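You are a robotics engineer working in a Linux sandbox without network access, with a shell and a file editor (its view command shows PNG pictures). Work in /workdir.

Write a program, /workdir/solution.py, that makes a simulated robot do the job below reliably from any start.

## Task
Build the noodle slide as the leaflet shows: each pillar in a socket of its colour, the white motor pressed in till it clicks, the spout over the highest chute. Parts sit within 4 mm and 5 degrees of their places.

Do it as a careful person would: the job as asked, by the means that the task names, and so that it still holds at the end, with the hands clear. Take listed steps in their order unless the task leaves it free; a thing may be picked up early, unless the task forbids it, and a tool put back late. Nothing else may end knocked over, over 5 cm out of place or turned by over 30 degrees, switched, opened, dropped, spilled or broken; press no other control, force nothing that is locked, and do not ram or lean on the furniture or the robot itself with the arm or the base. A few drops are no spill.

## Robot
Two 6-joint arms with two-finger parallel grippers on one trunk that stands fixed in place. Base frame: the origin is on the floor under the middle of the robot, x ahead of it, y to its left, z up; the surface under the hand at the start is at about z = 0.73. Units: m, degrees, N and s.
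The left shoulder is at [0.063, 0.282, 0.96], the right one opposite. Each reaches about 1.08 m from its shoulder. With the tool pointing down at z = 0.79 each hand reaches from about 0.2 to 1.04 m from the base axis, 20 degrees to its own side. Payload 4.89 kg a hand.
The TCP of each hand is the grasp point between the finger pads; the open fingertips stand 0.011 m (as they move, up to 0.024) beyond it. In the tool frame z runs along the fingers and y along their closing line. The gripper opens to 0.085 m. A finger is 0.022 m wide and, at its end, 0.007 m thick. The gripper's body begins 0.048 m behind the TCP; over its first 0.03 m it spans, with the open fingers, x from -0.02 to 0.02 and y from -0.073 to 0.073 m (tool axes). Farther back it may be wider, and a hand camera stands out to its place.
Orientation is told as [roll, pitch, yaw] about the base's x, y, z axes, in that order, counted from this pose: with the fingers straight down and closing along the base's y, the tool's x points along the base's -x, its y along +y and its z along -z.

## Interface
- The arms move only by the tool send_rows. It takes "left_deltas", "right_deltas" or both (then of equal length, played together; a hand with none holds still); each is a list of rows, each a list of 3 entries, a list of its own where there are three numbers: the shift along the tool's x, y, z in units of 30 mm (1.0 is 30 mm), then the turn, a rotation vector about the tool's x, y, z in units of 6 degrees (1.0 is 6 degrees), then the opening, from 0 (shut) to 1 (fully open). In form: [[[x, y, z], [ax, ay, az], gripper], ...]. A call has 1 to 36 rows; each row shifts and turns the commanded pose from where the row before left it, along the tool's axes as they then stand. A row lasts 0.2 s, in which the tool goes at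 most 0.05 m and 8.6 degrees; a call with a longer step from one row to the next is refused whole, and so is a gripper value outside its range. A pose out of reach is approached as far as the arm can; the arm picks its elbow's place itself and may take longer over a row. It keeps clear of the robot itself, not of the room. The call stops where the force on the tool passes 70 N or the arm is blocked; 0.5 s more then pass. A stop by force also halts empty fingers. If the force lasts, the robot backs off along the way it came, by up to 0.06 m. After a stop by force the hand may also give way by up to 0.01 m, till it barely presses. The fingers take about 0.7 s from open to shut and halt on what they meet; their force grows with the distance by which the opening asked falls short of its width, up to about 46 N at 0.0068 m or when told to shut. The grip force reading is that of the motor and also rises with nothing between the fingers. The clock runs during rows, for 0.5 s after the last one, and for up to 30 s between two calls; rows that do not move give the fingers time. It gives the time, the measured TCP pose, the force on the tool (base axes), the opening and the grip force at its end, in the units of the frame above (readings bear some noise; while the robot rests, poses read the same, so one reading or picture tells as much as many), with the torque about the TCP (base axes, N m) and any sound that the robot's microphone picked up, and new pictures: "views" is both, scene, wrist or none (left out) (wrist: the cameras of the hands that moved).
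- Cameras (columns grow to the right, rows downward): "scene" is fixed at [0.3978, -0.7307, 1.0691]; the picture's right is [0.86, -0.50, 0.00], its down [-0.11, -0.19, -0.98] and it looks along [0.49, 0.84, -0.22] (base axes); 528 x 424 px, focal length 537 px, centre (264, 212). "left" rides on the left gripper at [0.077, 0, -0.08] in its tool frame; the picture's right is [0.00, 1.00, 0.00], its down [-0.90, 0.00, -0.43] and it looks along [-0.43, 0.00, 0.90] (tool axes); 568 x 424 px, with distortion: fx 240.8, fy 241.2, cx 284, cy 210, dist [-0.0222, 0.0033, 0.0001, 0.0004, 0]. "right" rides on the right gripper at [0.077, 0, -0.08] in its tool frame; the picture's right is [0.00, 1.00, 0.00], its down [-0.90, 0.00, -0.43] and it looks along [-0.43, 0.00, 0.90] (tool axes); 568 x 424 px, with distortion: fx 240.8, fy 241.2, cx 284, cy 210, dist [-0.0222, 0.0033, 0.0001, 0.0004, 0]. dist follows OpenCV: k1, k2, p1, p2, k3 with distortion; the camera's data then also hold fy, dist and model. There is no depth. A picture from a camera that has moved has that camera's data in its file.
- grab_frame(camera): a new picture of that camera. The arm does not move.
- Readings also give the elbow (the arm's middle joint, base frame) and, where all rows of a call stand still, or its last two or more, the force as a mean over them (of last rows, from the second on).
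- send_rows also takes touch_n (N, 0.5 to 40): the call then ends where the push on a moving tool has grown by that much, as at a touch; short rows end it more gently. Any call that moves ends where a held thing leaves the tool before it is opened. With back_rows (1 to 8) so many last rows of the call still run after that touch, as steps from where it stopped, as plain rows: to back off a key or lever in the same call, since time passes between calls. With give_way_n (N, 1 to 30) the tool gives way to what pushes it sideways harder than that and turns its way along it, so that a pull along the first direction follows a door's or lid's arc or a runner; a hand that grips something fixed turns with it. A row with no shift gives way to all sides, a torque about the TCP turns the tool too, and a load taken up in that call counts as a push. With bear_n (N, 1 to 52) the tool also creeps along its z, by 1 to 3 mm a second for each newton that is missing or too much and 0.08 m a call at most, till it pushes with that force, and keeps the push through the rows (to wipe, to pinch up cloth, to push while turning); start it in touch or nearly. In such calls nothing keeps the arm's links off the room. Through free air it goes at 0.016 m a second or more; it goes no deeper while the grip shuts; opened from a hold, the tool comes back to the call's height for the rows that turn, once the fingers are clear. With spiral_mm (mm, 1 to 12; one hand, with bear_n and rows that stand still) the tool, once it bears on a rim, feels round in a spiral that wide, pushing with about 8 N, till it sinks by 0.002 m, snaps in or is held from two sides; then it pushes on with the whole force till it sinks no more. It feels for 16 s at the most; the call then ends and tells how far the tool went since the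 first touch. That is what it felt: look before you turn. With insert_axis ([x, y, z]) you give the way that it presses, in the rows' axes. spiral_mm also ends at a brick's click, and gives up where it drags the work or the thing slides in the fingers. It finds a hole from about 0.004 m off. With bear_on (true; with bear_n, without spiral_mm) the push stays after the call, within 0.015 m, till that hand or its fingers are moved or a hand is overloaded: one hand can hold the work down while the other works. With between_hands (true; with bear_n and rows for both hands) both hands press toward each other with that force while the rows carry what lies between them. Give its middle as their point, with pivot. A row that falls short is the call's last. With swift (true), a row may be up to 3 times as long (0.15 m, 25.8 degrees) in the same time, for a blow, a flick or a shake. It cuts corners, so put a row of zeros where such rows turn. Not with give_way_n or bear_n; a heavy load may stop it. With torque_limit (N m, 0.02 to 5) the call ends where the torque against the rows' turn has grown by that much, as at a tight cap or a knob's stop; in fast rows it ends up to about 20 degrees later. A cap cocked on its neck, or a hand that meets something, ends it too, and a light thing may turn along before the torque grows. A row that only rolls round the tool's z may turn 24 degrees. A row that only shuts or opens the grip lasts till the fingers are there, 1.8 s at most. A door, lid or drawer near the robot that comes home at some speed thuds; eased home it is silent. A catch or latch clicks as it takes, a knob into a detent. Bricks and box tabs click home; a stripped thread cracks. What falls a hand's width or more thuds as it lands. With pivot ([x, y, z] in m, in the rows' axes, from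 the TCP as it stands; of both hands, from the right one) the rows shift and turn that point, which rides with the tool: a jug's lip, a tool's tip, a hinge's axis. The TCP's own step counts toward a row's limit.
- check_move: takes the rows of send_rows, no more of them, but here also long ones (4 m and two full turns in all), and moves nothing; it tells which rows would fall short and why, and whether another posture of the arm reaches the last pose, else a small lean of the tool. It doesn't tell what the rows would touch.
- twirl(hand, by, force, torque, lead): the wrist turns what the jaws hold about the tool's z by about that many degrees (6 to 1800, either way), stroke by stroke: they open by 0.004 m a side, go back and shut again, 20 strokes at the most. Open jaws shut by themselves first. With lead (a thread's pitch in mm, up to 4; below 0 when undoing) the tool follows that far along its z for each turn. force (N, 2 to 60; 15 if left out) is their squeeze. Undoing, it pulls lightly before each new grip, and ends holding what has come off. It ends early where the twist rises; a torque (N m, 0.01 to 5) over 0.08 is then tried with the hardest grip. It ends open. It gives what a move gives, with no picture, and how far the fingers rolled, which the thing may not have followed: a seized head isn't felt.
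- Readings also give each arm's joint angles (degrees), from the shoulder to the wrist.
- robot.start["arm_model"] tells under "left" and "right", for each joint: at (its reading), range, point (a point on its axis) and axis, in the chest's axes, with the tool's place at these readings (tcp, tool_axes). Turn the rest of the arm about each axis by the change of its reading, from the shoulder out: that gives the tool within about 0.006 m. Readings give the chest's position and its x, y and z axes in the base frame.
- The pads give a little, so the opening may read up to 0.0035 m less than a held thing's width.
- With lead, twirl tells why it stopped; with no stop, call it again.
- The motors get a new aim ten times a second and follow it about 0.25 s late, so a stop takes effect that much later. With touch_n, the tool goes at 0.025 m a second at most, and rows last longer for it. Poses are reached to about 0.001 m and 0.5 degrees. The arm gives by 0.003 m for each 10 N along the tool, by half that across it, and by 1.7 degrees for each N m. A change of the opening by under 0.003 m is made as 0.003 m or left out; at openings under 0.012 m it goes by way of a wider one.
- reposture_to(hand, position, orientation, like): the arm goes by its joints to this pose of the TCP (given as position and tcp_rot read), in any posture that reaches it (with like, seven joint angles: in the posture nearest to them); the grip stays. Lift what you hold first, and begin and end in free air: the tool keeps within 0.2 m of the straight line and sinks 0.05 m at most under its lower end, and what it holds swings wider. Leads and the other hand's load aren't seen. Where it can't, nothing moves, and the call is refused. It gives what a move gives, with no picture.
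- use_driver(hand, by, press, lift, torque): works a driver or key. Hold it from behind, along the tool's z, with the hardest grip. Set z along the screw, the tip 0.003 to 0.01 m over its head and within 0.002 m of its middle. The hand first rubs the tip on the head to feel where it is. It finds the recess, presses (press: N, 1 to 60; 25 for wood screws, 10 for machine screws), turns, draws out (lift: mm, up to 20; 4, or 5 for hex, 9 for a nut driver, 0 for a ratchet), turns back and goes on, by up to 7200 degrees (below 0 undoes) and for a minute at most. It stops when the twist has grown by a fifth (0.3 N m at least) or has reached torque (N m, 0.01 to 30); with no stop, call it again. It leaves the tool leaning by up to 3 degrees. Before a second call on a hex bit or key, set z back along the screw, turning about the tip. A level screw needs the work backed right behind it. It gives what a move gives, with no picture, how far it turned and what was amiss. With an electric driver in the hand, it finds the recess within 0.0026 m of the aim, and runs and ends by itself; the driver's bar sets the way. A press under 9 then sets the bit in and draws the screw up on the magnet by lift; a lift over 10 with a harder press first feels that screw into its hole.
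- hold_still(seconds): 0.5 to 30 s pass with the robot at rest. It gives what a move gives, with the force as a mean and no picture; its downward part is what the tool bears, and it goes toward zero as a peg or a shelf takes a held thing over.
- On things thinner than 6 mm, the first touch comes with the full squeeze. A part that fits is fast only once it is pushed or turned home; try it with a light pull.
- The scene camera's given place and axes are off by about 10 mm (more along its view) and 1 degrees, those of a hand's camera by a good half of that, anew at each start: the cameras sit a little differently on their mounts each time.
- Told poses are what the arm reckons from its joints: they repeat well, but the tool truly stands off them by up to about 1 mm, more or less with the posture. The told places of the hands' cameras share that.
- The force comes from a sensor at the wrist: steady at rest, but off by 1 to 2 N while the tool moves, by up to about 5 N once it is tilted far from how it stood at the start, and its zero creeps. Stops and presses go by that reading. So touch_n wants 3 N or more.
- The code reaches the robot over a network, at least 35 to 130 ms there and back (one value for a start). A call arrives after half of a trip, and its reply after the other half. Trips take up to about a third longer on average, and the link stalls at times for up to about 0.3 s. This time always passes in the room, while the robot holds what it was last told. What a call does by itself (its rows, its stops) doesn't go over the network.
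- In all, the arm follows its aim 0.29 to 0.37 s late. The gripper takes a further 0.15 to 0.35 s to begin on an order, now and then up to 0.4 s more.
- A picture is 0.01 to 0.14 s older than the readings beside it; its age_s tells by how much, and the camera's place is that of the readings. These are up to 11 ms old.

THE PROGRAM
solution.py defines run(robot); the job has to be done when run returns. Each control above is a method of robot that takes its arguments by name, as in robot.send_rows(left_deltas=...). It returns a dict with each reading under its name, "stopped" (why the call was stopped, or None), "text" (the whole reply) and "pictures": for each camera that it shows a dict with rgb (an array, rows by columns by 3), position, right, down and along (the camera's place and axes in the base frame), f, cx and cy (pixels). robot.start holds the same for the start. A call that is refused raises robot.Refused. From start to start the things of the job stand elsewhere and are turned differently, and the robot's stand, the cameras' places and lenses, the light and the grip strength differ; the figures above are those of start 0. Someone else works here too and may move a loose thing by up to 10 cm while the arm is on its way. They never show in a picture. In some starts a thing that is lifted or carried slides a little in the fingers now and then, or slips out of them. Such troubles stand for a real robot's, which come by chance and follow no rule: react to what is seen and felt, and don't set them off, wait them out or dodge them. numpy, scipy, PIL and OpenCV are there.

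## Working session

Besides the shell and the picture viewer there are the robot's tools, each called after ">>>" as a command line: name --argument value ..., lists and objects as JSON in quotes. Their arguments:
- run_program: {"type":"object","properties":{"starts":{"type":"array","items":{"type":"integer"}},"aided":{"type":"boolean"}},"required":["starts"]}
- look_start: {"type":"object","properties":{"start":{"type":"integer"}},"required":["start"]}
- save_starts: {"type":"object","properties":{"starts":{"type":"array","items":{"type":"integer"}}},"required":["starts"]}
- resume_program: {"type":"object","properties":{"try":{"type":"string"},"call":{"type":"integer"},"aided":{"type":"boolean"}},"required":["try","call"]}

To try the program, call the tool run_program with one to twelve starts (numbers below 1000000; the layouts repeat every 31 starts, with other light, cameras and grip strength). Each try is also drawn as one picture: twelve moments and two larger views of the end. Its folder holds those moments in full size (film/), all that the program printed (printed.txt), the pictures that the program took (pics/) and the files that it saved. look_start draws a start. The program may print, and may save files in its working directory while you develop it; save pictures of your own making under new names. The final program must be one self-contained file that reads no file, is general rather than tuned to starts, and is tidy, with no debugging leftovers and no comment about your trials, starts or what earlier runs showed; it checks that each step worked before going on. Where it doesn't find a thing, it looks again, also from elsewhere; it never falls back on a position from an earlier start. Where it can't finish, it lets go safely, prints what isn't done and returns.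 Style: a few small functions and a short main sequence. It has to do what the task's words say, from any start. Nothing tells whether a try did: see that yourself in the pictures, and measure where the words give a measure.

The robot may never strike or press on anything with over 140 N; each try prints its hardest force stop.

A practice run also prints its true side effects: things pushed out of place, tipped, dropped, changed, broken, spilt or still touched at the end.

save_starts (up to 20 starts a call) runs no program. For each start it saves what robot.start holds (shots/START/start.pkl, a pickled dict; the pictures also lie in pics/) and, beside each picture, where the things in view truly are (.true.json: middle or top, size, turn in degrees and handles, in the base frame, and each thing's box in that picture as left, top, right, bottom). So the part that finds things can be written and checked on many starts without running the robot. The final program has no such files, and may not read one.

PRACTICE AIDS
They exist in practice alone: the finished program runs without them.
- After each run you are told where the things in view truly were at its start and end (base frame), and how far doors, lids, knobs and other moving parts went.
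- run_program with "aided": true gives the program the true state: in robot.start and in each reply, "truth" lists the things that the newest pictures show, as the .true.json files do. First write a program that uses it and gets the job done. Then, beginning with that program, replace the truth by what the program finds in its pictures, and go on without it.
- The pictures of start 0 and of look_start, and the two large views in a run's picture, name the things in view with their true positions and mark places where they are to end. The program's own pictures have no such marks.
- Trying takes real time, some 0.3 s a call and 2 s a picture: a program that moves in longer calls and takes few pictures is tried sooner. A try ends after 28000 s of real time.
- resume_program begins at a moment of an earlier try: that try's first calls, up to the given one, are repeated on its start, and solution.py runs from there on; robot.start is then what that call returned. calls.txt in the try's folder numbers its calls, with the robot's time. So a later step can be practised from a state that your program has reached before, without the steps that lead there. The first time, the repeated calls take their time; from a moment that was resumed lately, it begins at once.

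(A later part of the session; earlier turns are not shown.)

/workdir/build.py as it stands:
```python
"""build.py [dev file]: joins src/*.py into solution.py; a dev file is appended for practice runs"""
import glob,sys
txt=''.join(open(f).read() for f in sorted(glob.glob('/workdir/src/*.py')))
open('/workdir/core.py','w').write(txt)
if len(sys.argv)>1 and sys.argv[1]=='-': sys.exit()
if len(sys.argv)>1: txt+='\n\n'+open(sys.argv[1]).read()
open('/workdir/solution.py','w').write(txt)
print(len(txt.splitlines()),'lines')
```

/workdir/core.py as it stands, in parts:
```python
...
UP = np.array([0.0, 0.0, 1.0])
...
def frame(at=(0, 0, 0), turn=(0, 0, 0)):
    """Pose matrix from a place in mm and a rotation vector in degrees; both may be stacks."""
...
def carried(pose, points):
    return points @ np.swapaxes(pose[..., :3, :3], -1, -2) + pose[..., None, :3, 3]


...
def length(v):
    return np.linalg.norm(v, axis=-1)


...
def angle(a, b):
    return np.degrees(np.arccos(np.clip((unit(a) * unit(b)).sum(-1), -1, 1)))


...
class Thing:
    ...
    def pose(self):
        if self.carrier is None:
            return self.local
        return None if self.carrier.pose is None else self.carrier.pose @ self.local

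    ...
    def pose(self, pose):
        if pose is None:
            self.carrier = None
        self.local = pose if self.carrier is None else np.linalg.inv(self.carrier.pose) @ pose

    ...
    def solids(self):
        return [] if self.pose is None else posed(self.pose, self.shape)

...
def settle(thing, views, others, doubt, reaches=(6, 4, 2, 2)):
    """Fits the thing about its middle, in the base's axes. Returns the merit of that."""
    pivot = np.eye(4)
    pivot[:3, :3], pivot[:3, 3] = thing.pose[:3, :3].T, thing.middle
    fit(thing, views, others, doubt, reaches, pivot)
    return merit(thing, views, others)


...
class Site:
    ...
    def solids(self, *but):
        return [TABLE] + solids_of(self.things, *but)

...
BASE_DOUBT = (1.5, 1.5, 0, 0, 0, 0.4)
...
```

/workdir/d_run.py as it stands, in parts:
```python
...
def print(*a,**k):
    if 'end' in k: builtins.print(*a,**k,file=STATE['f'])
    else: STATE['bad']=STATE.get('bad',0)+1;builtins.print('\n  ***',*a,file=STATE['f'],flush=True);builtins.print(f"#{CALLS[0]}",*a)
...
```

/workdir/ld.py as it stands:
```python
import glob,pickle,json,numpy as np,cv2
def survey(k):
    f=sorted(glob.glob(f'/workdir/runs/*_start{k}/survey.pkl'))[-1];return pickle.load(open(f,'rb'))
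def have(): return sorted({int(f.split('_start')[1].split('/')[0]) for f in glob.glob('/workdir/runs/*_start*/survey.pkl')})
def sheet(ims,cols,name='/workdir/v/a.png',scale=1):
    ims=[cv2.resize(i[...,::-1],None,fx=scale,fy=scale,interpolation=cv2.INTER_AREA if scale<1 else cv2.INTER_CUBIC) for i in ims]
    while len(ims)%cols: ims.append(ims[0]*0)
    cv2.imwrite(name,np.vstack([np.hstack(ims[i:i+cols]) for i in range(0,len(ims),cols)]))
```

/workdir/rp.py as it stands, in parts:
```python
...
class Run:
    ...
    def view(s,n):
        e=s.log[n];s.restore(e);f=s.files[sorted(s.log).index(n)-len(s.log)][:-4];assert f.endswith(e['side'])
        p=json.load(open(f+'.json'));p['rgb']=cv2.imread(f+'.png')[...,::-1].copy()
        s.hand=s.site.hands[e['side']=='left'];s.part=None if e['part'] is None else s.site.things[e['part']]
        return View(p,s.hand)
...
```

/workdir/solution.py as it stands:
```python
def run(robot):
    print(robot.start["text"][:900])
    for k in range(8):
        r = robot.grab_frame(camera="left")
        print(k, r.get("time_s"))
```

View /workdir/v/a.png

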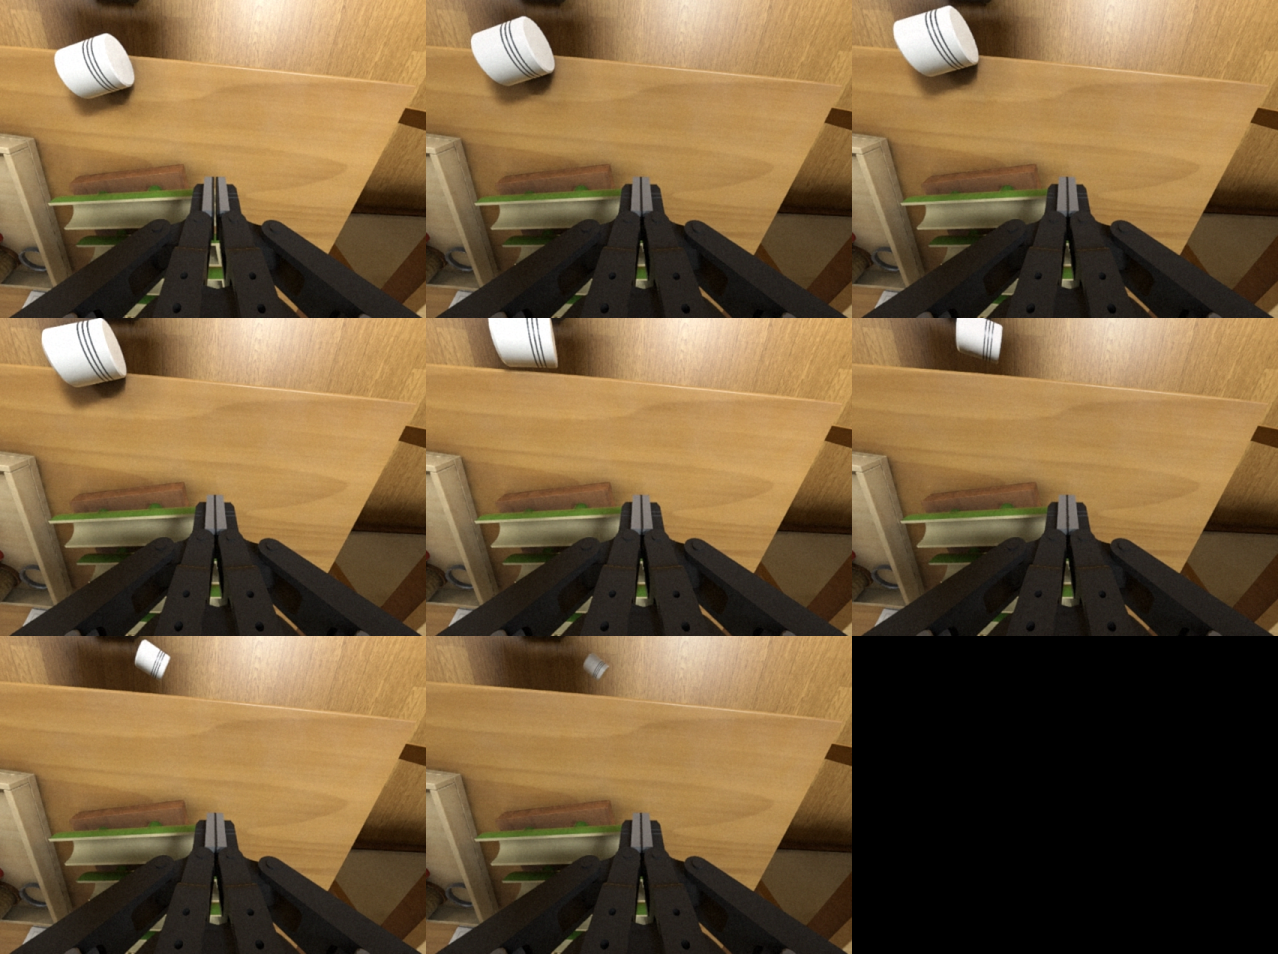

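```bash
cd /workdir; cat d_drop.py; grep -h -o "SLID#[0-9]*:[0-9]*/[0-9.]*/[-0-9.]*d" runs/024*/log.txt | tr '\n' ' '; echo; grep -c bear12 runs/024*/log.txt | tr '\n' ' '; echo;  grep -h -o "f14:[0-9.]*" runs/024*/log.txt | cut -d: -f2 | sort -n | awk '{a[NR]=$1} END{print a[1],a[int(NR*.05)],a[int(NR/2)],a[int(NR*.95)],a[NR-3],a[NR-2],a[NR-1],a[NR]}'; grep -h "OVER" runs/024*/log.txt | sed 's/.*OVER //' | awk -F'[:/]' '{k=$1; if(!(k in m)||$2<m[k])m[k]=$2; if($3>d[k])d[k]=$3; n[k]++} END{for(k in m)print k,"min merit",m[k],"max shift",d[k],"n",n[k]}'
```

```text
# ---- dev: stand-in for slips, the fingers open on the way
@wrap(None,'put')
def _(old,site,m):
    part=m.hand.held;rng=STATE.setdefault('rng',np.random.default_rng(int(site.tub.pose[0,3]*1e5)))
    if m.target.final and part not in STATE.setdefault('seen',[]):
        STATE['seen'].append(part)
        if rng.random()<DROP_P.get(part.name.split()[-1],0):
            hand=m.hand;poses=route(hand.arm,hand.pose,shifted(m.tool,(part.depth+LIFT)*UP),hand.hull(),site.obstacles(hand),site.dice) if length(site.hands[hand is site.hands[0]].pose[:3,3]-site.hands[hand is site.hands[0]].home[:3,3])<.02 else None
            if poses:
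                k=0 if rng.random()<.6 else int(rng.integers(1,max(min(len(poses)-4,18),2)));P=np.array([hand.pose,*poses[:k+4]])
                sh=np.einsum("ni,nij->nj",np.diff(P[:,:3,3],axis=0),P[:-1,:3,:3])/.03;tu=turn_between(P[:-1],P[1:])/6
                hand.read(hand.robot.send_rows(**{hand.side+'_deltas':[[a,b,0 if i<k else min((hand.span+.012)/.085,1)] for i,(a,b) in enumerate(zip(sh.tolist(),tu.tolist()))]}))
                hand.set_fingers(0);say(f"\n  DROP#{CALLS[0]} {part.name} row {k}/{len(poses)} at",part.centre*1e3);STATE['bad']=STATE.get('bad',0)-2
                raise Trouble('dropped')
    old(site,m)
DROP_P=dict(basket=.5,motor=.5,pillar=.3,chute=.4,riser=.4,spout=.5,dish=.6)
SLID#416:40/4.4/2.3d SLID#277:50/7.2/1.8d SLID#383:46/6.6/-0.0d SLID#333:49/3.2/0.8d 
runs/024_start124/log.txt:0 runs/024_start126/log.txt:0 runs/024_start129/log.txt:0 runs/024_start130/log.txt:0 runs/024_start139/log.txt:0 runs/024_start140/log.txt:0 runs/024_start142/log.txt:0 runs/024_start143/log.txt:0 runs/024_start145/log.txt:0 runs/024_start146/log.txt:0 runs/024_start148/log.txt:0 runs/024_start149/log.txt:0 
4.1 4.8 5.7 6.4 6.9 7.0 7.2 7.9
chu min merit 42 max shift 2.0 n 49
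dis min merit 63 max shift 3.3 n 11
spo min merit 17 max shift 2.0 n 10
ris min merit 30 max shift 1.8 n 22
```

```bash
cd /workdir; grep -h "OVER dis\|OVER spo" runs/024*/log.txt | tr -d '\n' | sed 's/  OVER//g'; echo; grep -h -A1 "s dish" runs/024*/log.txt | grep put | cut -c1-170; sed -i 's/^DROP_P=.*/DROP_P=dict(basket=.15,motor=.45,pillar=.12,chute=.1,riser=.3,spout=.5,dish=.3)/; s/rng.random()<.6 else/rng.random()<.25 else/; s/site.obstacles(hand),site.dice) if/site.obstacles(hand),site.dice,functools.partial(site.fall_risk,part)) if/; s/min(len(poses)-4,18)/min(len(poses)-4,26)/' d_drop.py
sed -i "s/        if rng.random()<DROP_P.get(part.name.split()\[-1\],0):/        if STATE.get('drops',0)<3 and rng.random()<DROP_P.get(part.name.split()[-1],0)*(2 if part.name[:3] in('red','bla') else 1):/; s/STATE\['bad'\]=STATE.get('bad',0)-2/STATE['bad']=STATE.get('bad',0)-2;STATE['drops']=STATE.get('drops',0)+1/" d_drop.py; cat d_run.py d_drop.py | sed "s/>2200/>3000/" > d_tmp.py; python build.py d_tmp.py; grep -n "drops" solution.py | cut -c1-100
```

```text
 spo:31/1.3/0d/n55  dis:72/1.5/1d/n252  spo:31/1.1/0d/n102  dis:71/1.4/0d/n269  spo:33/2.0/1d/n123  dis:73/0.7/0d/n262  spo:17/1.9/0d/n116  dis:67/1.8/0d/n258  spo:21/1.1/1d/n94  dis:68/1.1/0d/n254  spo:22/1.2/0d/n123  dis:69/2.1/0d/n270  dis:71/2.7/0d/n263  spo:27/1.5/1d/n91  dis:73/2.4/0d/n254  spo:36/1.0/0d/n89  dis:67/1.3/0d/n277  spo:23/1.5/1d/n111  dis:63/2.9/0d/n256  spo:28/0.6/0d/n152  dis:63/3.3/0d/n264 
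    put hold#473:40/2.2/0.0d tub:68/0.5 bla:59/0.5 hold#476:40/0.5/0.0d tub:68/0.4 bla:58/0.7 f14:6.4 tub:63/0.1 bla:62/0.8 ted#484:70/0.9/0d miss0.9/0.0 
    put hold#486:66/0.6/-0.0d tub:57/0.2 bla:62/0.4 f14:5.6 tub:59/0.5 bla:57/1.6 ted#494:73/1.6/0d miss1.6/0.1 
    put hold#493:67/0.2/0.1d tub:62/0.3 bla:59/0.3 f14:5.7 tub:61/0.6 bla:56/0.5 ted#501:69/1.3/0d miss1.3/0.3 
    put hold#488:68/0.3/-0.2d tub:45/0.8 bla:54/0.8 f14:5.7 tub:46/0.6 bla:56/3.8 ted#498:72/4.7/0d miss4.7/0.3 tub:48/0.5 bla:51/0.7 ted#501:68/2.3/1d miss2.3/1.0 
    put hold#476:63/0.4/0.1d tub:46/0.5 bla:67/0.2 f14:5.6 tub:47/0.4 bla:69/0.4 ted#485:68/0.9/0d miss0.9/0.3 
    put hold#483:67/0.1/0.1d tub:47/0.2 bla:57/0.3 f14:5.4 tub:39/0.4 bla:60/1.3 ted#492:73/1.6/0d miss1.6/0.2 
    put hold#494:64/0.1/0.0d tub:58/0.5 bla:54/0.5 f14:5.5 tub:61/0.2 bla:51/2.2 ted#501:72/2.5/0d miss2.5/0.2 
    put hold#443:62/0.0/0.0d tub:54/0.1 bla:58/0.2 f14:5.4 tub:50/0.4 bla:49/2.4 ted#451:72/2.5/0d miss2.5/0.4 
    put hold#596:62/0.3/0.2d tub:54/0.1 bla:57/0.3 f14:5.4 tub:52/0.4 bla:54/0.8 ted#604:68/1.3/0d miss1.3/0.3 
    put hold#468:64/0.1/-0.0d tub:57/0.3 bla:64/0.4 f14:5.7 tub:57/0.3 bla:56/2.7 ted#477:68/2.8/0d miss2.8/0.2 
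    put hold#457:62/0.1/0.2d tub:47/0.3 bla:61/0.5 f14:5.4 tub:48/0.6 bla:53/3.0 ted#465:68/3.4/0d miss3.4/0.4 
1910 lines
1901:        if STATE.get('drops',0)<3 and rng.random()<DROP_P.get(part.name.split()[-1],0)*(2 if pa
1907:                hand.set_fingers(0);say(f"\n  DROP#{CALLS[0]} {part.name} row {k}/{len(poses)} 
```

>>> run_program --starts '[155,157,160,163,164,167,170,173,175,178]' --aided true

```text
start 155: the program ran to its end; ended at 1872 s after 774 calls; force stops 0; side effects: none; picture: runs/026_start155/film.png
truly, at the start (base frame, m): noodle slide tub middle [0.783, 0.184, 0.748], turned 6.0 degrees; blue-banded pillar middle [0.874, -0.065, 0.83], turned -90.0 degrees; blue-banded pillar middle [0.874, -0.245, 0.83], turned -90.0 degrees; bamboo chute middle [0.72, 0.461, 0.768], turned -91.0 degrees; white-banded pillar middle [0.798, -0.065, 0.807], turned -90.0 degrees; white-banded pillar middle [0.874, -0.185, 0.807], turned -90.0 degrees; bamboo chute middle [0.79, 0.46, 0.768], turned -91.0 degrees; yellow-banded pillar middle [0.722, -0.125, 0.783], turned -90.0 degrees; yellow-banded pillar middle [0.722, -0.245, 0.783], turned -90.0 degrees; bamboo chute middle [0.86, 0.459, 0.768], turned -91.0 degrees; red-banded pillar middle [0.99, -0.203, 0.755], turned 65.0 degrees; red-banded pillar middle [0.98, -0.268, 0.755], turned 67.0 degrees; bamboo chute middle [0.93, 0.459, 0.768], turned -91.0 degrees; riser pipe middle [0.798, -0.125, 0.798], turned -90.0 degrees; riser pipe middle [0.798, -0.245, 0.798], turned -90.0 degrees; noodle basket middle [0.638, 0.556, 0.75], turned 35.0 degrees
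truly, at the end (base frame, m): noodle slide tub middle [0.783, 0.184, 0.748], turned 6.0 degrees; blue-banded pillar middle [0.776, 0.274, 0.838], turned -51.0 degrees; blue-banded pillar middle [0.845, 0.278, 0.838], turned -55.0 degrees; bamboo chute middle [0.794, 0.282, 0.951], turned 2.0 degrees; white-banded pillar middle [0.894, 0.225, 0.814], turned -84.0 degrees; white-banded pillar middle [0.901, 0.156, 0.814], turned -173.0 degrees; bamboo chute middle [0.896, 0.209, 0.903], turned -84.0 degrees; yellow-banded pillar middle [0.851, 0.105, 0.79], turned 126.0 degrees; yellow-banded pillar middle [0.781, 0.098, 0.79], turned 170.0 degrees; bamboo chute middle [0.835, 0.104, 0.856], turned -175.0 degrees; red-banded pillar middle [0.732, 0.148, 0.767], turned 39.0 degrees; red-banded pillar middle [0.724, 0.217, 0.767], turned 114.0 degrees; bamboo chute middle [0.73, 0.163, 0.81], turned 97.0 degrees; riser pipe middle [0.657, 0.256, 0.931], turned -68.0 degrees; riser pipe middle [0.657, 0.256, 0.831], turned -40.0 degrees; noodle basket middle [0.718, 0.27, 0.762], turned -50.0 degrees
#195 yellow pillar: dropped
#497 spout: dropped
#604 black pillar: dropped
#640 black pillar: it is not where it was
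#670 black pillar: it is not where it was
#700 black pillar: it is not where it was
#731 black pillar: it is not where it was
#769 black pillar: no free way for the arm
#769 black pillar: no free way for the arm
#769 black pillar: no free way for the arm
#769 Stopped, as the black pillar could not be placed. Not built in: black pillar, dish.
#774 cpu 345 real 2540 MB 327

start 157: the program ran to its end; ended at 1522 s after 687 calls; force stops 0; side effects: none; picture: runs/026_start157/film.png
truly, at the start (base frame, m): noodle slide tub middle [0.768, 0.156, 0.748], turned -89.0 degrees; blue-banded pillar middle [0.9, -0.054, 0.83], turned -91.0 degrees; blue-banded pillar middle [0.896, -0.234, 0.83], turned -91.0 degrees; bamboo chute middle [0.63, 0.482, 0.768], turned -81.0 degrees; white-banded pillar middle [0.824, -0.052, 0.807], turned -91.0 degrees; white-banded pillar middle [0.897, -0.174, 0.807], turned -91.0 degrees; bamboo chute middle [0.699, 0.494, 0.768], turned -81.0 degrees; yellow-banded pillar middle [0.747, -0.11, 0.783], turned -91.0 degrees; yellow-banded pillar middle [0.744, -0.23, 0.783], turned -91.0 degrees; bamboo chute middle [0.768, 0.505, 0.768], turned -81.0 degrees; red-banded pillar middle [0.534, -0.054, 0.755], turned 41.0 degrees; red-banded pillar middle [0.857, -0.365, 0.755], turned -130.0 degrees; bamboo chute middle [0.837, 0.516, 0.768], turned -81.0 degrees; riser pipe middle [0.823, -0.112, 0.798], turned -91.0 degrees; riser pipe middle [0.82, -0.232, 0.798], turned -91.0 degrees; noodle basket middle [0.541, 0.528, 0.75], turned -17.0 degrees
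truly, at the end (base frame, m): noodle slide tub middle [0.768, 0.156, 0.748], turned -89.0 degrees; blue-banded pillar middle [0.854, 0.088, 0.837], turned -149.0 degrees; blue-banded pillar middle [0.853, 0.158, 0.837], turned -90.0 degrees; bamboo chute middle [0.854, 0.141, 0.95], turned -89.0 degrees; white-banded pillar middle [0.801, 0.041, 0.814], turned -76.0 degrees; white-banded pillar middle [0.731, 0.04, 0.814], turned 46.0 degrees; bamboo chute middle [0.785, 0.041, 0.903], turned -179.0 degrees; yellow-banded pillar middle [0.683, 0.164, 0.79], turned -78.0 degrees; yellow-banded pillar middle [0.684, 0.094, 0.79], turned -59.0 degrees; bamboo chute middle [0.684, 0.111, 0.856], turned 91.0 degrees; red-banded pillar middle [0.807, 0.212, 0.767], turned 80.0 degrees; red-banded pillar middle [0.737, 0.21, 0.767], turned -97.0 degrees; bamboo chute middle [0.753, 0.211, 0.809], turned 2.0 degrees; riser pipe middle [0.85, 0.276, 0.831], turned -104.0 degrees; riser pipe middle [0.85, 0.276, 0.931], turned -105.0 degrees; noodle basket middle [0.86, 0.213, 0.762], turned -15.0 degrees
#76 motor: dropped
#187 red pillar: dropped
#289 yellow pillar: dropped
#687 cpu 154 real 1998 MB 248

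start 160: the program ran to its end; ended at 1626 s after 693 calls; force stops 0; side effects: none; picture: runs/026_start160/film.png
truly, at the start (base frame, m): noodle slide tub middle [0.767, 0.06, 0.748], turned -89.0 degrees; blue-banded pillar middle [0.865, -0.156, 0.83], turned -89.0 degrees; blue-banded pillar middle [0.868, -0.336, 0.83], turned -89.0 degrees; bamboo chute middle [0.723, 0.348, 0.768], turned -93.0 degrees; white-banded pillar middle [0.789, -0.157, 0.807], turned -89.0 degrees; white-banded pillar middle [0.867, -0.276, 0.807], turned -89.0 degrees; bamboo chute middle [0.793, 0.345, 0.768], turned -93.0 degrees; yellow-banded pillar middle [0.714, -0.218, 0.783], turned -89.0 degrees; yellow-banded pillar middle [0.716, -0.338, 0.783], turned -89.0 degrees; bamboo chute middle [0.863, 0.341, 0.768], turned -93.0 degrees; red-banded pillar middle [0.994, 0.02, 0.755], turned 72.0 degrees; red-banded pillar middle [0.994, -0.113, 0.755], turned -127.0 degrees; bamboo chute middle [0.933, 0.337, 0.768], turned -93.0 degrees; riser pipe middle [0.79, -0.217, 0.798], turned -89.0 degrees; riser pipe middle [0.792, -0.337, 0.798], turned -89.0 degrees; noodle basket middle [0.635, 0.289, 0.75], turned 166.0 degrees
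truly, at the end (base frame, m): noodle slide tub middle [0.767, 0.06, 0.748], turned -89.0 degrees; blue-banded pillar middle [0.852, 0.063, 0.837], turned -12.0 degrees; blue-banded pillar middle [0.854, -0.007, 0.837], turned -74.0 degrees; bamboo chute middle [0.853, 0.046, 0.95], turned -89.0 degrees; white-banded pillar middle [0.8, -0.054, 0.814], turned -116.0 degrees; white-banded pillar middle [0.73, -0.055, 0.814], turned 48.0 degrees; bamboo chute middle [0.783, -0.055, 0.903], turned -179.0 degrees; yellow-banded pillar middle [0.684, -0.002, 0.79], turned -57.0 degrees; yellow-banded pillar middle [0.682, 0.068, 0.79], turned 2.0 degrees; bamboo chute middle [0.683, 0.015, 0.856], turned 92.0 degrees; red-banded pillar middle [0.736, 0.115, 0.767], turned 144.0 degrees; red-banded pillar middle [0.806, 0.117, 0.767], turned -111.0 degrees; bamboo chute middle [0.753, 0.115, 0.809], turned 2.0 degrees; riser pipe middle [0.849, 0.18, 0.931], turned -104.0 degrees; riser pipe middle [0.849, 0.181, 0.831], turned -88.0 degrees; noodle basket middle [0.859, 0.118, 0.762], turned -163.0 degrees
#105 red pillar: dropped
#276 chute: dropped
#419 blue pillar: dropped
#693 cpu 296 real 2245 MB 297

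start 163: the program ran to its end; ended at 1356 s after 579 calls; force stops 0; side effects: none; picture: runs/026_start163/film.png
truly, at the start (base frame, m): noodle slide tub middle [0.745, 0.017, 0.748], turned -74.0 degrees; blue-banded pillar middle [0.859, -0.22, 0.83], turned -86.0 degrees; blue-banded pillar middle [0.872, -0.399, 0.83], turned -86.0 degrees; bamboo chute middle [0.711, 0.336, 0.768], turned -89.0 degrees; white-banded pillar middle [0.783, -0.225, 0.807], turned -86.0 degrees; white-banded pillar middle [0.868, -0.34, 0.807], turned -86.0 degrees; bamboo chute middle [0.781, 0.337, 0.768], turned -89.0 degrees; yellow-banded pillar middle [0.712, -0.291, 0.783], turned -86.0 degrees; yellow-banded pillar middle [0.721, -0.41, 0.783], turned -86.0 degrees; bamboo chute middle [0.851, 0.339, 0.768], turned -89.0 degrees; red-banded pillar middle [0.569, -0.216, 0.755], turned 84.0 degrees; red-banded pillar middle [0.943, -0.344, 0.755], turned -76.0 degrees; bamboo chute middle [0.921, 0.34, 0.768], turned -89.0 degrees; riser pipe middle [0.788, -0.285, 0.798], turned -86.0 degrees; riser pipe middle [0.796, -0.405, 0.798], turned -86.0 degrees; noodle basket middle [0.636, 0.262, 0.75], turned -88.0 degrees
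truly, at the end (base frame, m): noodle slide tub middle [0.745, 0.017, 0.748], turned -74.0 degrees; blue-banded pillar middle [0.827, 0.04, 0.837], turned -64.0 degrees; blue-banded pillar middle [0.846, -0.027, 0.837], turned -144.0 degrees; bamboo chute middle [0.831, 0.025, 0.95], turned -74.0 degrees; white-banded pillar middle [0.806, -0.085, 0.814], turned -40.0 degrees; white-banded pillar middle [0.739, -0.105, 0.814], turned 65.0 degrees; bamboo chute middle [0.79, -0.09, 0.903], turned -164.0 degrees; yellow-banded pillar middle [0.68, -0.064, 0.79], turned -38.0 degrees; yellow-banded pillar middle [0.661, 0.003, 0.79], turned 34.0 degrees; bamboo chute middle [0.675, -0.049, 0.856], turned 106.0 degrees; red-banded pillar middle [0.769, 0.081, 0.767], turned -156.0 degrees; red-banded pillar middle [0.701, 0.061, 0.767], turned 91.0 degrees; bamboo chute middle [0.717, 0.066, 0.809], turned 16.0 degrees; riser pipe middle [0.794, 0.154, 0.931], turned -85.0 degrees; riser pipe middle [0.794, 0.154, 0.831], turned -84.0 degrees; noodle basket middle [0.819, 0.095, 0.762], turned -42.0 degrees
#127 red pillar: dropped
#403 blue pillar: dropped
#550 spout: dropped
#577 spout: no grip reaches both the part and its seat
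#577 spout: no grip reaches both the part and its seat
#577 spout: no grip reaches both the part and its seat
#577 spout: no grip reaches both the part and its seat
#577 spout: no grip reaches both the part and its seat
#577 spout: no grip reaches both the part and its seat
#577 spout: no grip reaches both the part and its seat
#577 Stopped, as the spout could not be placed. Not built in: spout, black pillar, dish.
#579 cpu 211 real 1890 MB 298

start 164: the program ran to its end; ended at 1692 s after 696 calls; force stops 0; side effects: none; picture: runs/026_start164/film.png
truly, at the start (base frame, m): noodle slide tub middle [0.755, 0.065, 0.748], turned -179.0 degrees; blue-banded pillar middle [0.81, -0.125, 0.83], turned -88.0 degrees; blue-banded pillar middle [0.816, -0.304, 0.83], turned -88.0 degrees; bamboo chute middle [0.646, 0.442, 0.768], turned -85.0 degrees; white-banded pillar middle [0.734, -0.127, 0.807], turned -88.0 degrees; white-banded pillar middle [0.814, -0.245, 0.807], turned -88.0 degrees; bamboo chute middle [0.716, 0.449, 0.768], turned -85.0 degrees; yellow-banded pillar middle [0.66, -0.189, 0.783], turned -88.0 degrees; yellow-banded pillar middle [0.664, -0.309, 0.783], turned -88.0 degrees; bamboo chute middle [0.786, 0.455, 0.768], turned -85.0 degrees; red-banded pillar middle [0.538, 0.024, 0.755], turned -64.0 degrees; red-banded pillar middle [0.925, -0.291, 0.755], turned 12.0 degrees; bamboo chute middle [0.782, 0.278, 0.761], turned -10.0 degrees; riser pipe middle [0.736, -0.187, 0.798], turned -88.0 degrees; riser pipe middle [0.74, -0.307, 0.798], turned -88.0 degrees; noodle basket middle [0.559, 0.356, 0.75], turned -114.0 degrees
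truly, at the end (base frame, m): noodle slide tub middle [0.755, 0.065, 0.748], turned -179.0 degrees; blue-banded pillar middle [0.757, -0.02, 0.837], turned -116.0 degrees; blue-banded pillar middle [0.687, -0.022, 0.837], turned -72.0 degrees; bamboo chute middle [0.74, -0.021, 0.95], turned -179.0 degrees; white-banded pillar middle [0.64, 0.032, 0.814], turned -103.0 degrees; white-banded pillar middle [0.64, 0.102, 0.814], turned -33.0 degrees; bamboo chute middle [0.64, 0.048, 0.903], turned 92.0 degrees; yellow-banded pillar middle [0.693, 0.149, 0.79], turned -152.0 degrees; yellow-banded pillar middle [0.763, 0.15, 0.79], turned -171.0 degrees; bamboo chute middle [0.71, 0.149, 0.856], turned 1.0 degrees; red-banded pillar middle [0.811, 0.026, 0.767], turned -18.0 degrees; red-banded pillar middle [0.809, 0.096, 0.767], turned -2.0 degrees; bamboo chute middle [0.81, 0.079, 0.809], turned -89.0 degrees; riser pipe middle [0.875, -0.018, 0.831], turned -70.0 degrees; riser pipe middle [0.853, 0.074, 0.756], turned 171.0 degrees; noodle basket middle [0.812, -0.027, 0.762], turned -175.0 degrees
#45 basket: it is not where it was
#220 yellow pillar: dropped
#298 yellow pillar: dropped
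#405 chute: dropped
#631 riser: it does not sit right
#695 riser: no grip reaches both the part and its seat
#695 riser: no grip reaches both the part and its seat
#695 riser: no grip reaches both the part and its seat
#695 riser: no grip reaches both the part and its seat
#695 riser: no grip reaches both the part and its seat
#695 riser: no grip reaches both the part and its seat
#695 riser: no grip reaches both the part and its seat
#695 riser: no grip reaches both the part and its seat
#695 Stopped, as the riser could not be placed. Not built in: riser, spout, black pillar, dish.
#696 enough
#696 cpu 363 real 2308 MB 319

start 167: the program ran to its end; ended at 2337 s after 881 calls; force stops 0; side effects: none; picture: runs/026_start167/film.png
truly, at the start (base frame, m): noodle slide tub middle [0.833, 0.133, 0.748], turned -86.0 degrees; blue-banded pillar middle [0.924, -0.115, 0.83], turned -90.0 degrees; blue-banded pillar middle [0.924, -0.295, 0.83], turned -90.0 degrees; bamboo chute middle [0.758, 0.452, 0.768], turned -95.0 degrees; white-banded pillar middle [0.848, -0.115, 0.807], turned -90.0 degrees; white-banded pillar middle [0.924, -0.235, 0.807], turned -90.0 degrees; bamboo chute middle [0.827, 0.445, 0.768], turned -95.0 degrees; yellow-banded pillar middle [0.772, -0.175, 0.783], turned -90.0 degrees; yellow-banded pillar middle [0.772, -0.295, 0.783], turned -90.0 degrees; bamboo chute middle [0.897, 0.439, 0.768], turned -95.0 degrees; red-banded pillar middle [0.993, -0.242, 0.755], turned -117.0 degrees; red-banded pillar middle [0.626, -0.215, 0.755], turned 136.0 degrees; bamboo chute middle [0.967, 0.433, 0.768], turned -95.0 degrees; riser pipe middle [0.848, -0.175, 0.798], turned -90.0 degrees; riser pipe middle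 [0.848, -0.295, 0.798], turned -90.0 degrees; noodle basket middle [0.62, 0.196, 0.75], turned -131.0 degrees
truly, at the end (base frame, m): noodle slide tub middle [0.833, 0.133, 0.748], turned -86.0 degrees; blue-banded pillar middle [0.923, 0.069, 0.837], turned -130.0 degrees; blue-banded pillar middle [0.917, 0.139, 0.837], turned -55.0 degrees; bamboo chute middle [0.919, 0.122, 0.95], turned -86.0 degrees; white-banded pillar middle [0.871, 0.02, 0.814], turned -69.0 degrees; white-banded pillar middle [0.801, 0.015, 0.814], turned -140.0 degrees; bamboo chute middle [0.854, 0.018, 0.903], turned -176.0 degrees; yellow-banded pillar middle [0.752, 0.067, 0.79], turned -119.0 degrees; yellow-banded pillar middle [0.747, 0.137, 0.79], turned -26.0 degrees; bamboo chute middle [0.751, 0.083, 0.856], turned 94.0 degrees; red-banded pillar middle [0.869, 0.19, 0.767], turned -180.0 degrees; red-banded pillar middle [0.799, 0.185, 0.767], turned 171.0 degrees; bamboo chute middle [0.816, 0.186, 0.809], turned 4.0 degrees; riser pipe middle [0.909, 0.257, 0.831], turned -85.0 degrees; riser pipe middle [0.908, 0.257, 0.931], turned 53.0 degrees; noodle basket middle [0.922, 0.195, 0.762], turned -82.0 degrees
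#212 yellow pillar: dropped
#289 chute: dropped
#519 riser: dropped
#668 spout: it is not where it was
#699 spout: it is not where it was
#729 spout: it is not where it was
#759 spout: it is not where it was
#789 spout: it is not where it was
#819 spout: it is not where it was
#849 spout: it is not where it was
#879 spout: it is not where it was
#879 Stopped, as the spout could not be placed. Not built in: spout, black pillar, dish.
#881 cpu 644 real 3108 MB 275

start 170: the program ran to its end; ended at 659 s after 257 calls; force stops 0; side effects: none; picture: runs/026_start170/film.png
truly, at the start (base frame, m): noodle slide tub middle [0.67, 0.11, 0.748], turned -90.0 degrees; blue-banded pillar middle [0.774, -0.115, 0.83], turned -90.0 degrees; blue-banded pillar middle [0.774, -0.295, 0.83], turned -90.0 degrees; bamboo chute middle [0.611, 0.438, 0.768], turned -85.0 degrees; white-banded pillar middle [0.698, -0.115, 0.807], turned -90.0 degrees; white-banded pillar middle [0.774, -0.235, 0.807], turned -90.0 degrees; bamboo chute middle [0.681, 0.444, 0.768], turned -85.0 degrees; yellow-banded pillar middle [0.622, -0.175, 0.783], turned -90.0 degrees; yellow-banded pillar middle [0.622, -0.295, 0.783], turned -90.0 degrees; bamboo chute middle [0.751, 0.45, 0.768], turned -85.0 degrees; red-banded pillar middle [0.881, 0.08, 0.755], turned 22.0 degrees; red-banded pillar middle [0.877, -0.226, 0.755], turned 103.0 degrees; bamboo chute middle [0.821, 0.456, 0.768], turned -85.0 degrees; riser pipe middle [0.698, -0.175, 0.798], turned -90.0 degrees; riser pipe middle [0.698, -0.295, 0.798], turned -90.0 degrees; noodle basket middle [0.52, 0.323, 0.75], turned -126.0 degrees
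truly, at the end (base frame, m): noodle slide tub middle [0.67, 0.109, 0.748], turned -90.0 degrees; blue-banded pillar middle [0.774, -0.115, 0.83], turned -90.0 degrees; blue-banded pillar middle [0.774, -0.295, 0.83], turned -90.0 degrees; bamboo chute middle [0.612, 0.439, 0.768], turned -85.0 degrees; white-banded pillar middle [0.698, -0.115, 0.807], turned -90.0 degrees; white-banded pillar middle [0.774, -0.235, 0.807], turned -90.0 degrees; bamboo chute middle [0.681, 0.444, 0.768], turned -85.0 degrees; yellow-banded pillar middle [0.622, -0.175, 0.783], turned -90.0 degrees; yellow-banded pillar middle [0.622, -0.295, 0.783], turned -90.0 degrees; bamboo chute middle [0.751, 0.45, 0.768], turned -85.0 degrees; red-banded pillar middle [0.64, 0.165, 0.767], turned 23.0 degrees; red-banded pillar middle [0.539, -0.232, 0.771], turned 88.0 degrees; bamboo chute middle [0.821, 0.456, 0.768], turned -85.0 degrees; riser pipe middle [0.698, -0.175, 0.798], turned -90.0 degrees; riser pipe middle [0.698, -0.295, 0.798], turned -90.0 degrees; noodle basket middle [0.764, 0.165, 0.762], turned -81.0 degrees
#76 motor: dropped
#202 red pillar: dropped
#249 red pillar: the left hand did not arrive: out of reach
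#250 red pillar: the left hand did not arrive: out of reach
#251 red pillar: the left hand did not arrive: out of reach
#252 red pillar: the left hand did not arrive: out of reach
#253 red pillar: the left hand did not arrive: out of reach
#254 red pillar: the left hand did not arrive: out of reach
#255 red pillar: the left hand did not arrive: out of reach
#255 Stopped, as the red pillar could not be placed. Not built in: red pillar, chute, yellow pillar, yellow pillar, chute, white pillar, white pillar, chute, blue pillar, blue pillar, chute, riser, riser, spout, black pillar, dish.
#257 The left hand is not clear: the left hand did not arrive: out of reach.
#257 cpu 120 real 850 MB 230

start 173: the program ran to its end; ended at 1562 s after 677 calls; force stops 0; side effects: none; picture: runs/026_start173/film.png
truly, at the start (base frame, m): noodle slide tub middle [0.67, 0.16, 0.748], turned -90.0 degrees; blue-banded pillar middle [0.82, -0.121, 0.83], turned -102.0 degrees; blue-banded pillar middle [0.781, -0.297, 0.83], turned -102.0 degrees; bamboo chute middle [0.622, 0.464, 0.768], turned -93.0 degrees; white-banded pillar middle [0.745, -0.105, 0.807], turned -102.0 degrees; white-banded pillar middle [0.794, -0.238, 0.807], turned -102.0 degrees; bamboo chute middle [0.691, 0.46, 0.768], turned -93.0 degrees; yellow-banded pillar middle [0.658, -0.147, 0.783], turned -102.0 degrees; yellow-banded pillar middle [0.632, -0.264, 0.783], turned -102.0 degrees; bamboo chute middle [0.761, 0.456, 0.768], turned -93.0 degrees; red-banded pillar middle [0.886, -0.109, 0.755], turned 107.0 degrees; red-banded pillar middle [0.636, -0.027, 0.755], turned 176.0 degrees; bamboo chute middle [0.831, 0.452, 0.768], turned -93.0 degrees; riser pipe middle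 [0.733, -0.163, 0.798], turned -102.0 degrees; riser pipe middle [0.707, -0.281, 0.798], turned -102.0 degrees; noodle basket middle [0.516, 0.393, 0.75], turned 73.0 degrees
truly, at the end (base frame, m): noodle slide tub middle [0.67, 0.16, 0.748], turned -90.0 degrees; blue-banded pillar middle [0.755, 0.09, 0.837], turned -147.0 degrees; blue-banded pillar middle [0.755, 0.16, 0.837], turned -58.0 degrees; bamboo chute middle [0.755, 0.143, 0.95], turned -90.0 degrees; white-banded pillar middle [0.7, 0.045, 0.814], turned -73.0 degrees; white-banded pillar middle [0.63, 0.045, 0.814], turned 32.0 degrees; bamboo chute middle [0.683, 0.044, 0.903], turned 180.0 degrees; yellow-banded pillar middle [0.585, 0.17, 0.79], turned -28.0 degrees; bamboo chute middle [0.585, 0.117, 0.856], turned 90.0 degrees; red-banded pillar middle [0.71, 0.215, 0.767], turned -101.0 degrees; red-banded pillar middle [0.64, 0.215, 0.767], turned 145.0 degrees; bamboo chute middle [0.657, 0.214, 0.809], turned 0.0 degrees; riser pipe middle [0.756, 0.278, 0.831], turned -119.0 degrees; riser pipe middle [0.756, 0.278, 0.931], turned -118.0 degrees; noodle basket middle [0.763, 0.215, 0.762], turned 87.0 degrees; water spout middle [0.756, 0.251, 0.999], turned -90.0 degrees
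#72 motor: dropped
#155 red pillar: dropped
#330 chute: dropped
#677 cpu 330 real 2254 MB 274

start 175: the program ran to its end; ended at 1930 s after 790 calls; force stops 0; side effects: slide mast on the floor; picture: runs/026_start175/film.png
truly, at the start (base frame, m): noodle slide tub middle [0.802, 0.022, 0.748], turned -84.0 degrees; blue-banded pillar middle [0.874, -0.215, 0.83], turned -90.0 degrees; blue-banded pillar middle [0.874, -0.395, 0.83], turned -90.0 degrees; bamboo chute middle [0.726, 0.325, 0.768], turned -90.0 degrees; white-banded pillar middle [0.798, -0.215, 0.807], turned -90.0 degrees; white-banded pillar middle [0.874, -0.335, 0.807], turned -90.0 degrees; bamboo chute middle [0.796, 0.324, 0.768], turned -90.0 degrees; yellow-banded pillar middle [0.722, -0.275, 0.783], turned -90.0 degrees; yellow-banded pillar middle [0.722, -0.395, 0.783], turned -90.0 degrees; bamboo chute middle [0.866, 0.324, 0.768], turned -90.0 degrees; red-banded pillar middle [0.993, -0.307, 0.755], turned 149.0 degrees; red-banded pillar middle [0.59, -0.123, 0.755], turned -76.0 degrees; bamboo chute middle [0.936, 0.323, 0.768], turned -90.0 degrees; riser pipe middle [0.798, -0.275, 0.798], turned -90.0 degrees; riser pipe middle [0.798, -0.395, 0.798], turned -90.0 degrees; noodle basket middle [0.619, 0.287, 0.75], turned 86.0 degrees
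truly, at the end (base frame, m): noodle slide tub middle [0.802, 0.022, 0.748], turned -84.0 degrees; blue-banded pillar middle [0.887, 0.031, 0.837], turned -69.0 degrees; blue-banded pillar middle [0.894, -0.039, 0.838], turned -129.0 degrees; bamboo chute middle [0.888, 0.014, 0.95], turned -84.0 degrees; white-banded pillar middle [0.844, -0.09, 0.814], turned -56.0 degrees; white-banded pillar middle [0.774, -0.097, 0.814], turned -41.0 degrees; bamboo chute middle [0.828, -0.091, 0.903], turned -174.0 degrees; yellow-banded pillar middle [0.724, -0.046, 0.79], turned -51.0 degrees; yellow-banded pillar middle [0.716, 0.023, 0.79], turned 17.0 degrees; bamboo chute middle [0.723, -0.03, 0.856], turned 96.0 degrees; red-banded pillar middle [0.767, 0.073, 0.767], turned 109.0 degrees; red-banded pillar middle [0.837, 0.081, 0.767], turned 86.0 degrees; bamboo chute middle [0.784, 0.075, 0.809], turned 6.0 degrees; riser pipe middle [0.875, 0.148, 0.831], turned -70.0 degrees; riser pipe middle [0.875, 0.148, 0.931], turned -39.0 degrees; noodle basket middle [0.89, 0.086, 0.762], turned 121.0 degrees
#70 motor: dropped
#137 motor: it did not click
#167 motor: it is not where it was
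#197 motor: it is not where it was
#253 motor: it stands otherwise than planned for
#335 red pillar: dropped
#726 black pillar: dropped
#788 Stopped, as the black pillar could not be placed. Not built in: black pillar, dish.
#790 cpu 364 real 2523 MB 400

start 178: the program ran to its end; ended at 1725 s after 743 calls; force stops 0; side effects: none; picture: runs/026_start178/film.png
truly, at the start (base frame, m): noodle slide tub middle [0.84, 0.185, 0.748], turned -97.0 degrees; blue-banded pillar middle [0.924, -0.065, 0.83], turned -90.0 degrees; blue-banded pillar middle [0.924, -0.245, 0.83], turned -90.0 degrees; bamboo chute middle [0.745, 0.469, 0.768], turned -90.0 degrees; white-banded pillar middle [0.848, -0.065, 0.807], turned -90.0 degrees; white-banded pillar middle [0.924, -0.185, 0.807], turned -90.0 degrees; bamboo chute middle [0.815, 0.469, 0.768], turned -90.0 degrees; yellow-banded pillar middle [0.772, -0.125, 0.783], turned -90.0 degrees; yellow-banded pillar middle [0.772, -0.245, 0.783], turned -90.0 degrees; bamboo chute middle [0.885, 0.469, 0.768], turned -90.0 degrees; red-banded pillar middle [0.886, -0.329, 0.755], turned -88.0 degrees; red-banded pillar middle [0.708, -0.305, 0.755], turned 107.0 degrees; bamboo chute middle [0.955, 0.469, 0.768], turned -90.0 degrees; riser pipe middle [0.848, -0.125, 0.798], turned -90.0 degrees; riser pipe middle [0.848, -0.245, 0.798], turned -90.0 degrees; noodle basket middle [0.726, 0.619, 0.75], turned -25.0 degrees
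truly, at the end (base frame, m): noodle slide tub middle [0.839, 0.185, 0.748], turned -97.0 degrees; blue-banded pillar middle [0.916, 0.105, 0.838], turned -141.0 degrees; blue-banded pillar middle [0.924, 0.175, 0.837], turned -65.0 degrees; bamboo chute middle [0.922, 0.158, 0.95], turned -97.0 degrees; white-banded pillar middle [0.856, 0.067, 0.814], turned -79.0 degrees; white-banded pillar middle [0.786, 0.075, 0.814], turned -142.0 degrees; bamboo chute middle [0.84, 0.068, 0.903], turned 173.0 degrees; yellow-banded pillar middle [0.748, 0.135, 0.79], turned -80.0 degrees; yellow-banded pillar middle [0.756, 0.204, 0.79], turned -73.0 degrees; bamboo chute middle [0.75, 0.151, 0.856], turned 83.0 degrees; red-banded pillar middle [0.815, 0.242, 0.767], turned -65.0 degrees; red-banded pillar middle [0.885, 0.235, 0.767], turned 161.0 degrees; bamboo chute middle [0.832, 0.24, 0.809], turned -7.0 degrees; riser pipe middle [0.937, 0.292, 0.831], turned -111.0 degrees; riser pipe middle [0.937, 0.291, 0.931], turned -127.0 degrees; noodle basket middle [0.939, 0.229, 0.762], turned -77.0 degrees
#152 chute: dropped
#231 yellow pillar: dropped
#331 chute: dropped
#618 spout: it is not where it was
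#743 cpu 490 real 2572 MB 323
```

```bash
cd /workdir; cat > t71.py <<'E'
"""dish / spout against their nominal places on the tub, from the last look round"""
from rp import *
import os
for d in sorted(glob.glob('runs/024_*')):
    R=Run(os.path.basename(d));ns=sorted(R.log)[-6:];s=R.site
    V=[R.view(n) for n in ns];t=s.kit['dish'][0]
    if t.carrier is not s.tub: continue
    settle(s.tub,V,s.solids(s.tub),BASE_DOUBT);out=[]
    for k,at in (('dish',(30,0,250)),('black',(30,0,12)),('spout',(-118,85,262))):
        t=s.kit[k][0];nom=s.tub.pose@frame(at);stored=(t.pose-nom)[:3,3]*1e3;t.pose=nom
        m=settle(t,V,s.solids(t),(4,4,4,2,2,2));out.append(f"{k} stored {length(stored):.1f} fit {(t.centre-carried(nom,t.middle)[0])*1e3} tilt {angle(t.pose[:3,2],UP):.1f} m{m:.2f}")
    print(d[9:],*out,sep=' | ')
E
python t71.py
```

```text
start124 | dish stored 0.8 fit [-0.17  0.89  0.77] tilt 0.3 m0.67 | black stored 0.8 fit [-0.34 -0.13  0.34] tilt 0.2 m0.48 | spout stored 1.2 fit [-0.58 -0.18  0.78] tilt 0.2 m0.22
start126 | dish stored 1.6 fit [-0.43 -0.27  0.93] tilt 0.3 m0.64 | black stored 1.6 fit [-0.34  0.07  0.17] tilt 0.1 m0.48 | spout stored 0.7 fit [0.31 0.47 0.53] tilt 0.2 m0.29
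start129 | dish stored 0.5 fit [-0.51  0.12  0.54] tilt 0.4 m0.69 | black stored 0.5 fit [ 0.06 -0.54 -0.01] tilt 0.1 m0.46 | spout stored 0.1 fit [1.   0.76 0.25] tilt 0.4 m0.28
start139 | dish stored 0.7 fit [0.26 0.63 0.98] tilt 0.2 m0.60 | black stored 0.7 fit [ 0.44 -0.55  0.57] tilt 0.1 m0.42 | spout stored 0.7 fit [-0.62 -0.19  0.95] tilt 0.3 m0.16
start140 | dish stored 0.4 fit [-0.22 -1.05  0.64] tilt 0.3 m0.61 | black stored 0.4 fit [0.02 0.02 0.13] tilt 0.0 m0.44 | spout stored 1.2 fit [-0.28 -0.04  0.28] tilt 0.6 m0.14
start142 | dish stored 1.3 fit [0.02 0.79 0.91] tilt 0.2 m0.63 | black stored 1.3 fit [-0.3  -0.08  0.75] tilt 0.0 m0.43 | spout stored 1.1 fit [ 1.77 -0.73  0.66] tilt 0.4 m0.21
start143 | dish stored 2.2 fit [-0.44 -0.14  0.64] tilt 0.1 m0.64 | black stored 2.2 fit [ 0.08 -0.55 -0.03] tilt 0.3 m0.47 | spout stored 0.8 fit [0.07 0.76 0.06] tilt 0.9 m0.17
start145 | dish stored 2.4 fit [ 0.26 -0.43  0.82] tilt 0.0 m0.65 | black stored 2.4 fit [-0.37  0.77 -0.21] tilt 0.2 m0.44 | spout stored 0.4 fit [ 0.5  -0.62  0.56] tilt 1.6 m0.20
start146 | dish stored 0.8 fit [ 0.86 -0.36  0.79] tilt 0.2 m0.64 | black stored 0.8 fit [ 0.51 -0.63  0.46] tilt 0.2 m0.43 | spout stored 0.9 fit [0.59 0.48 0.43] tilt 0.3 m0.26
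start148 | dish stored 2.7 fit [ 0.46 -0.11  0.68] tilt 0.4 m0.58 | black stored 2.7 fit [ 0.17 -0.57  0.2 ] tilt 0.1 m0.46 | spout stored 0.6 fit [0.58 0.58 0.4 ] tilt 0.1 m0.24
start149 | dish stored 3.0 fit [-0.03  0.12  0.41] tilt 0.5 m0.61 | black stored 3.0 fit [ 0.39 -0.45  0.5 ] tilt 0.1 m0.37 | spout stored 0.5 fit [-0.57 -0.03  0.29] tilt 0.5 m0.25
```

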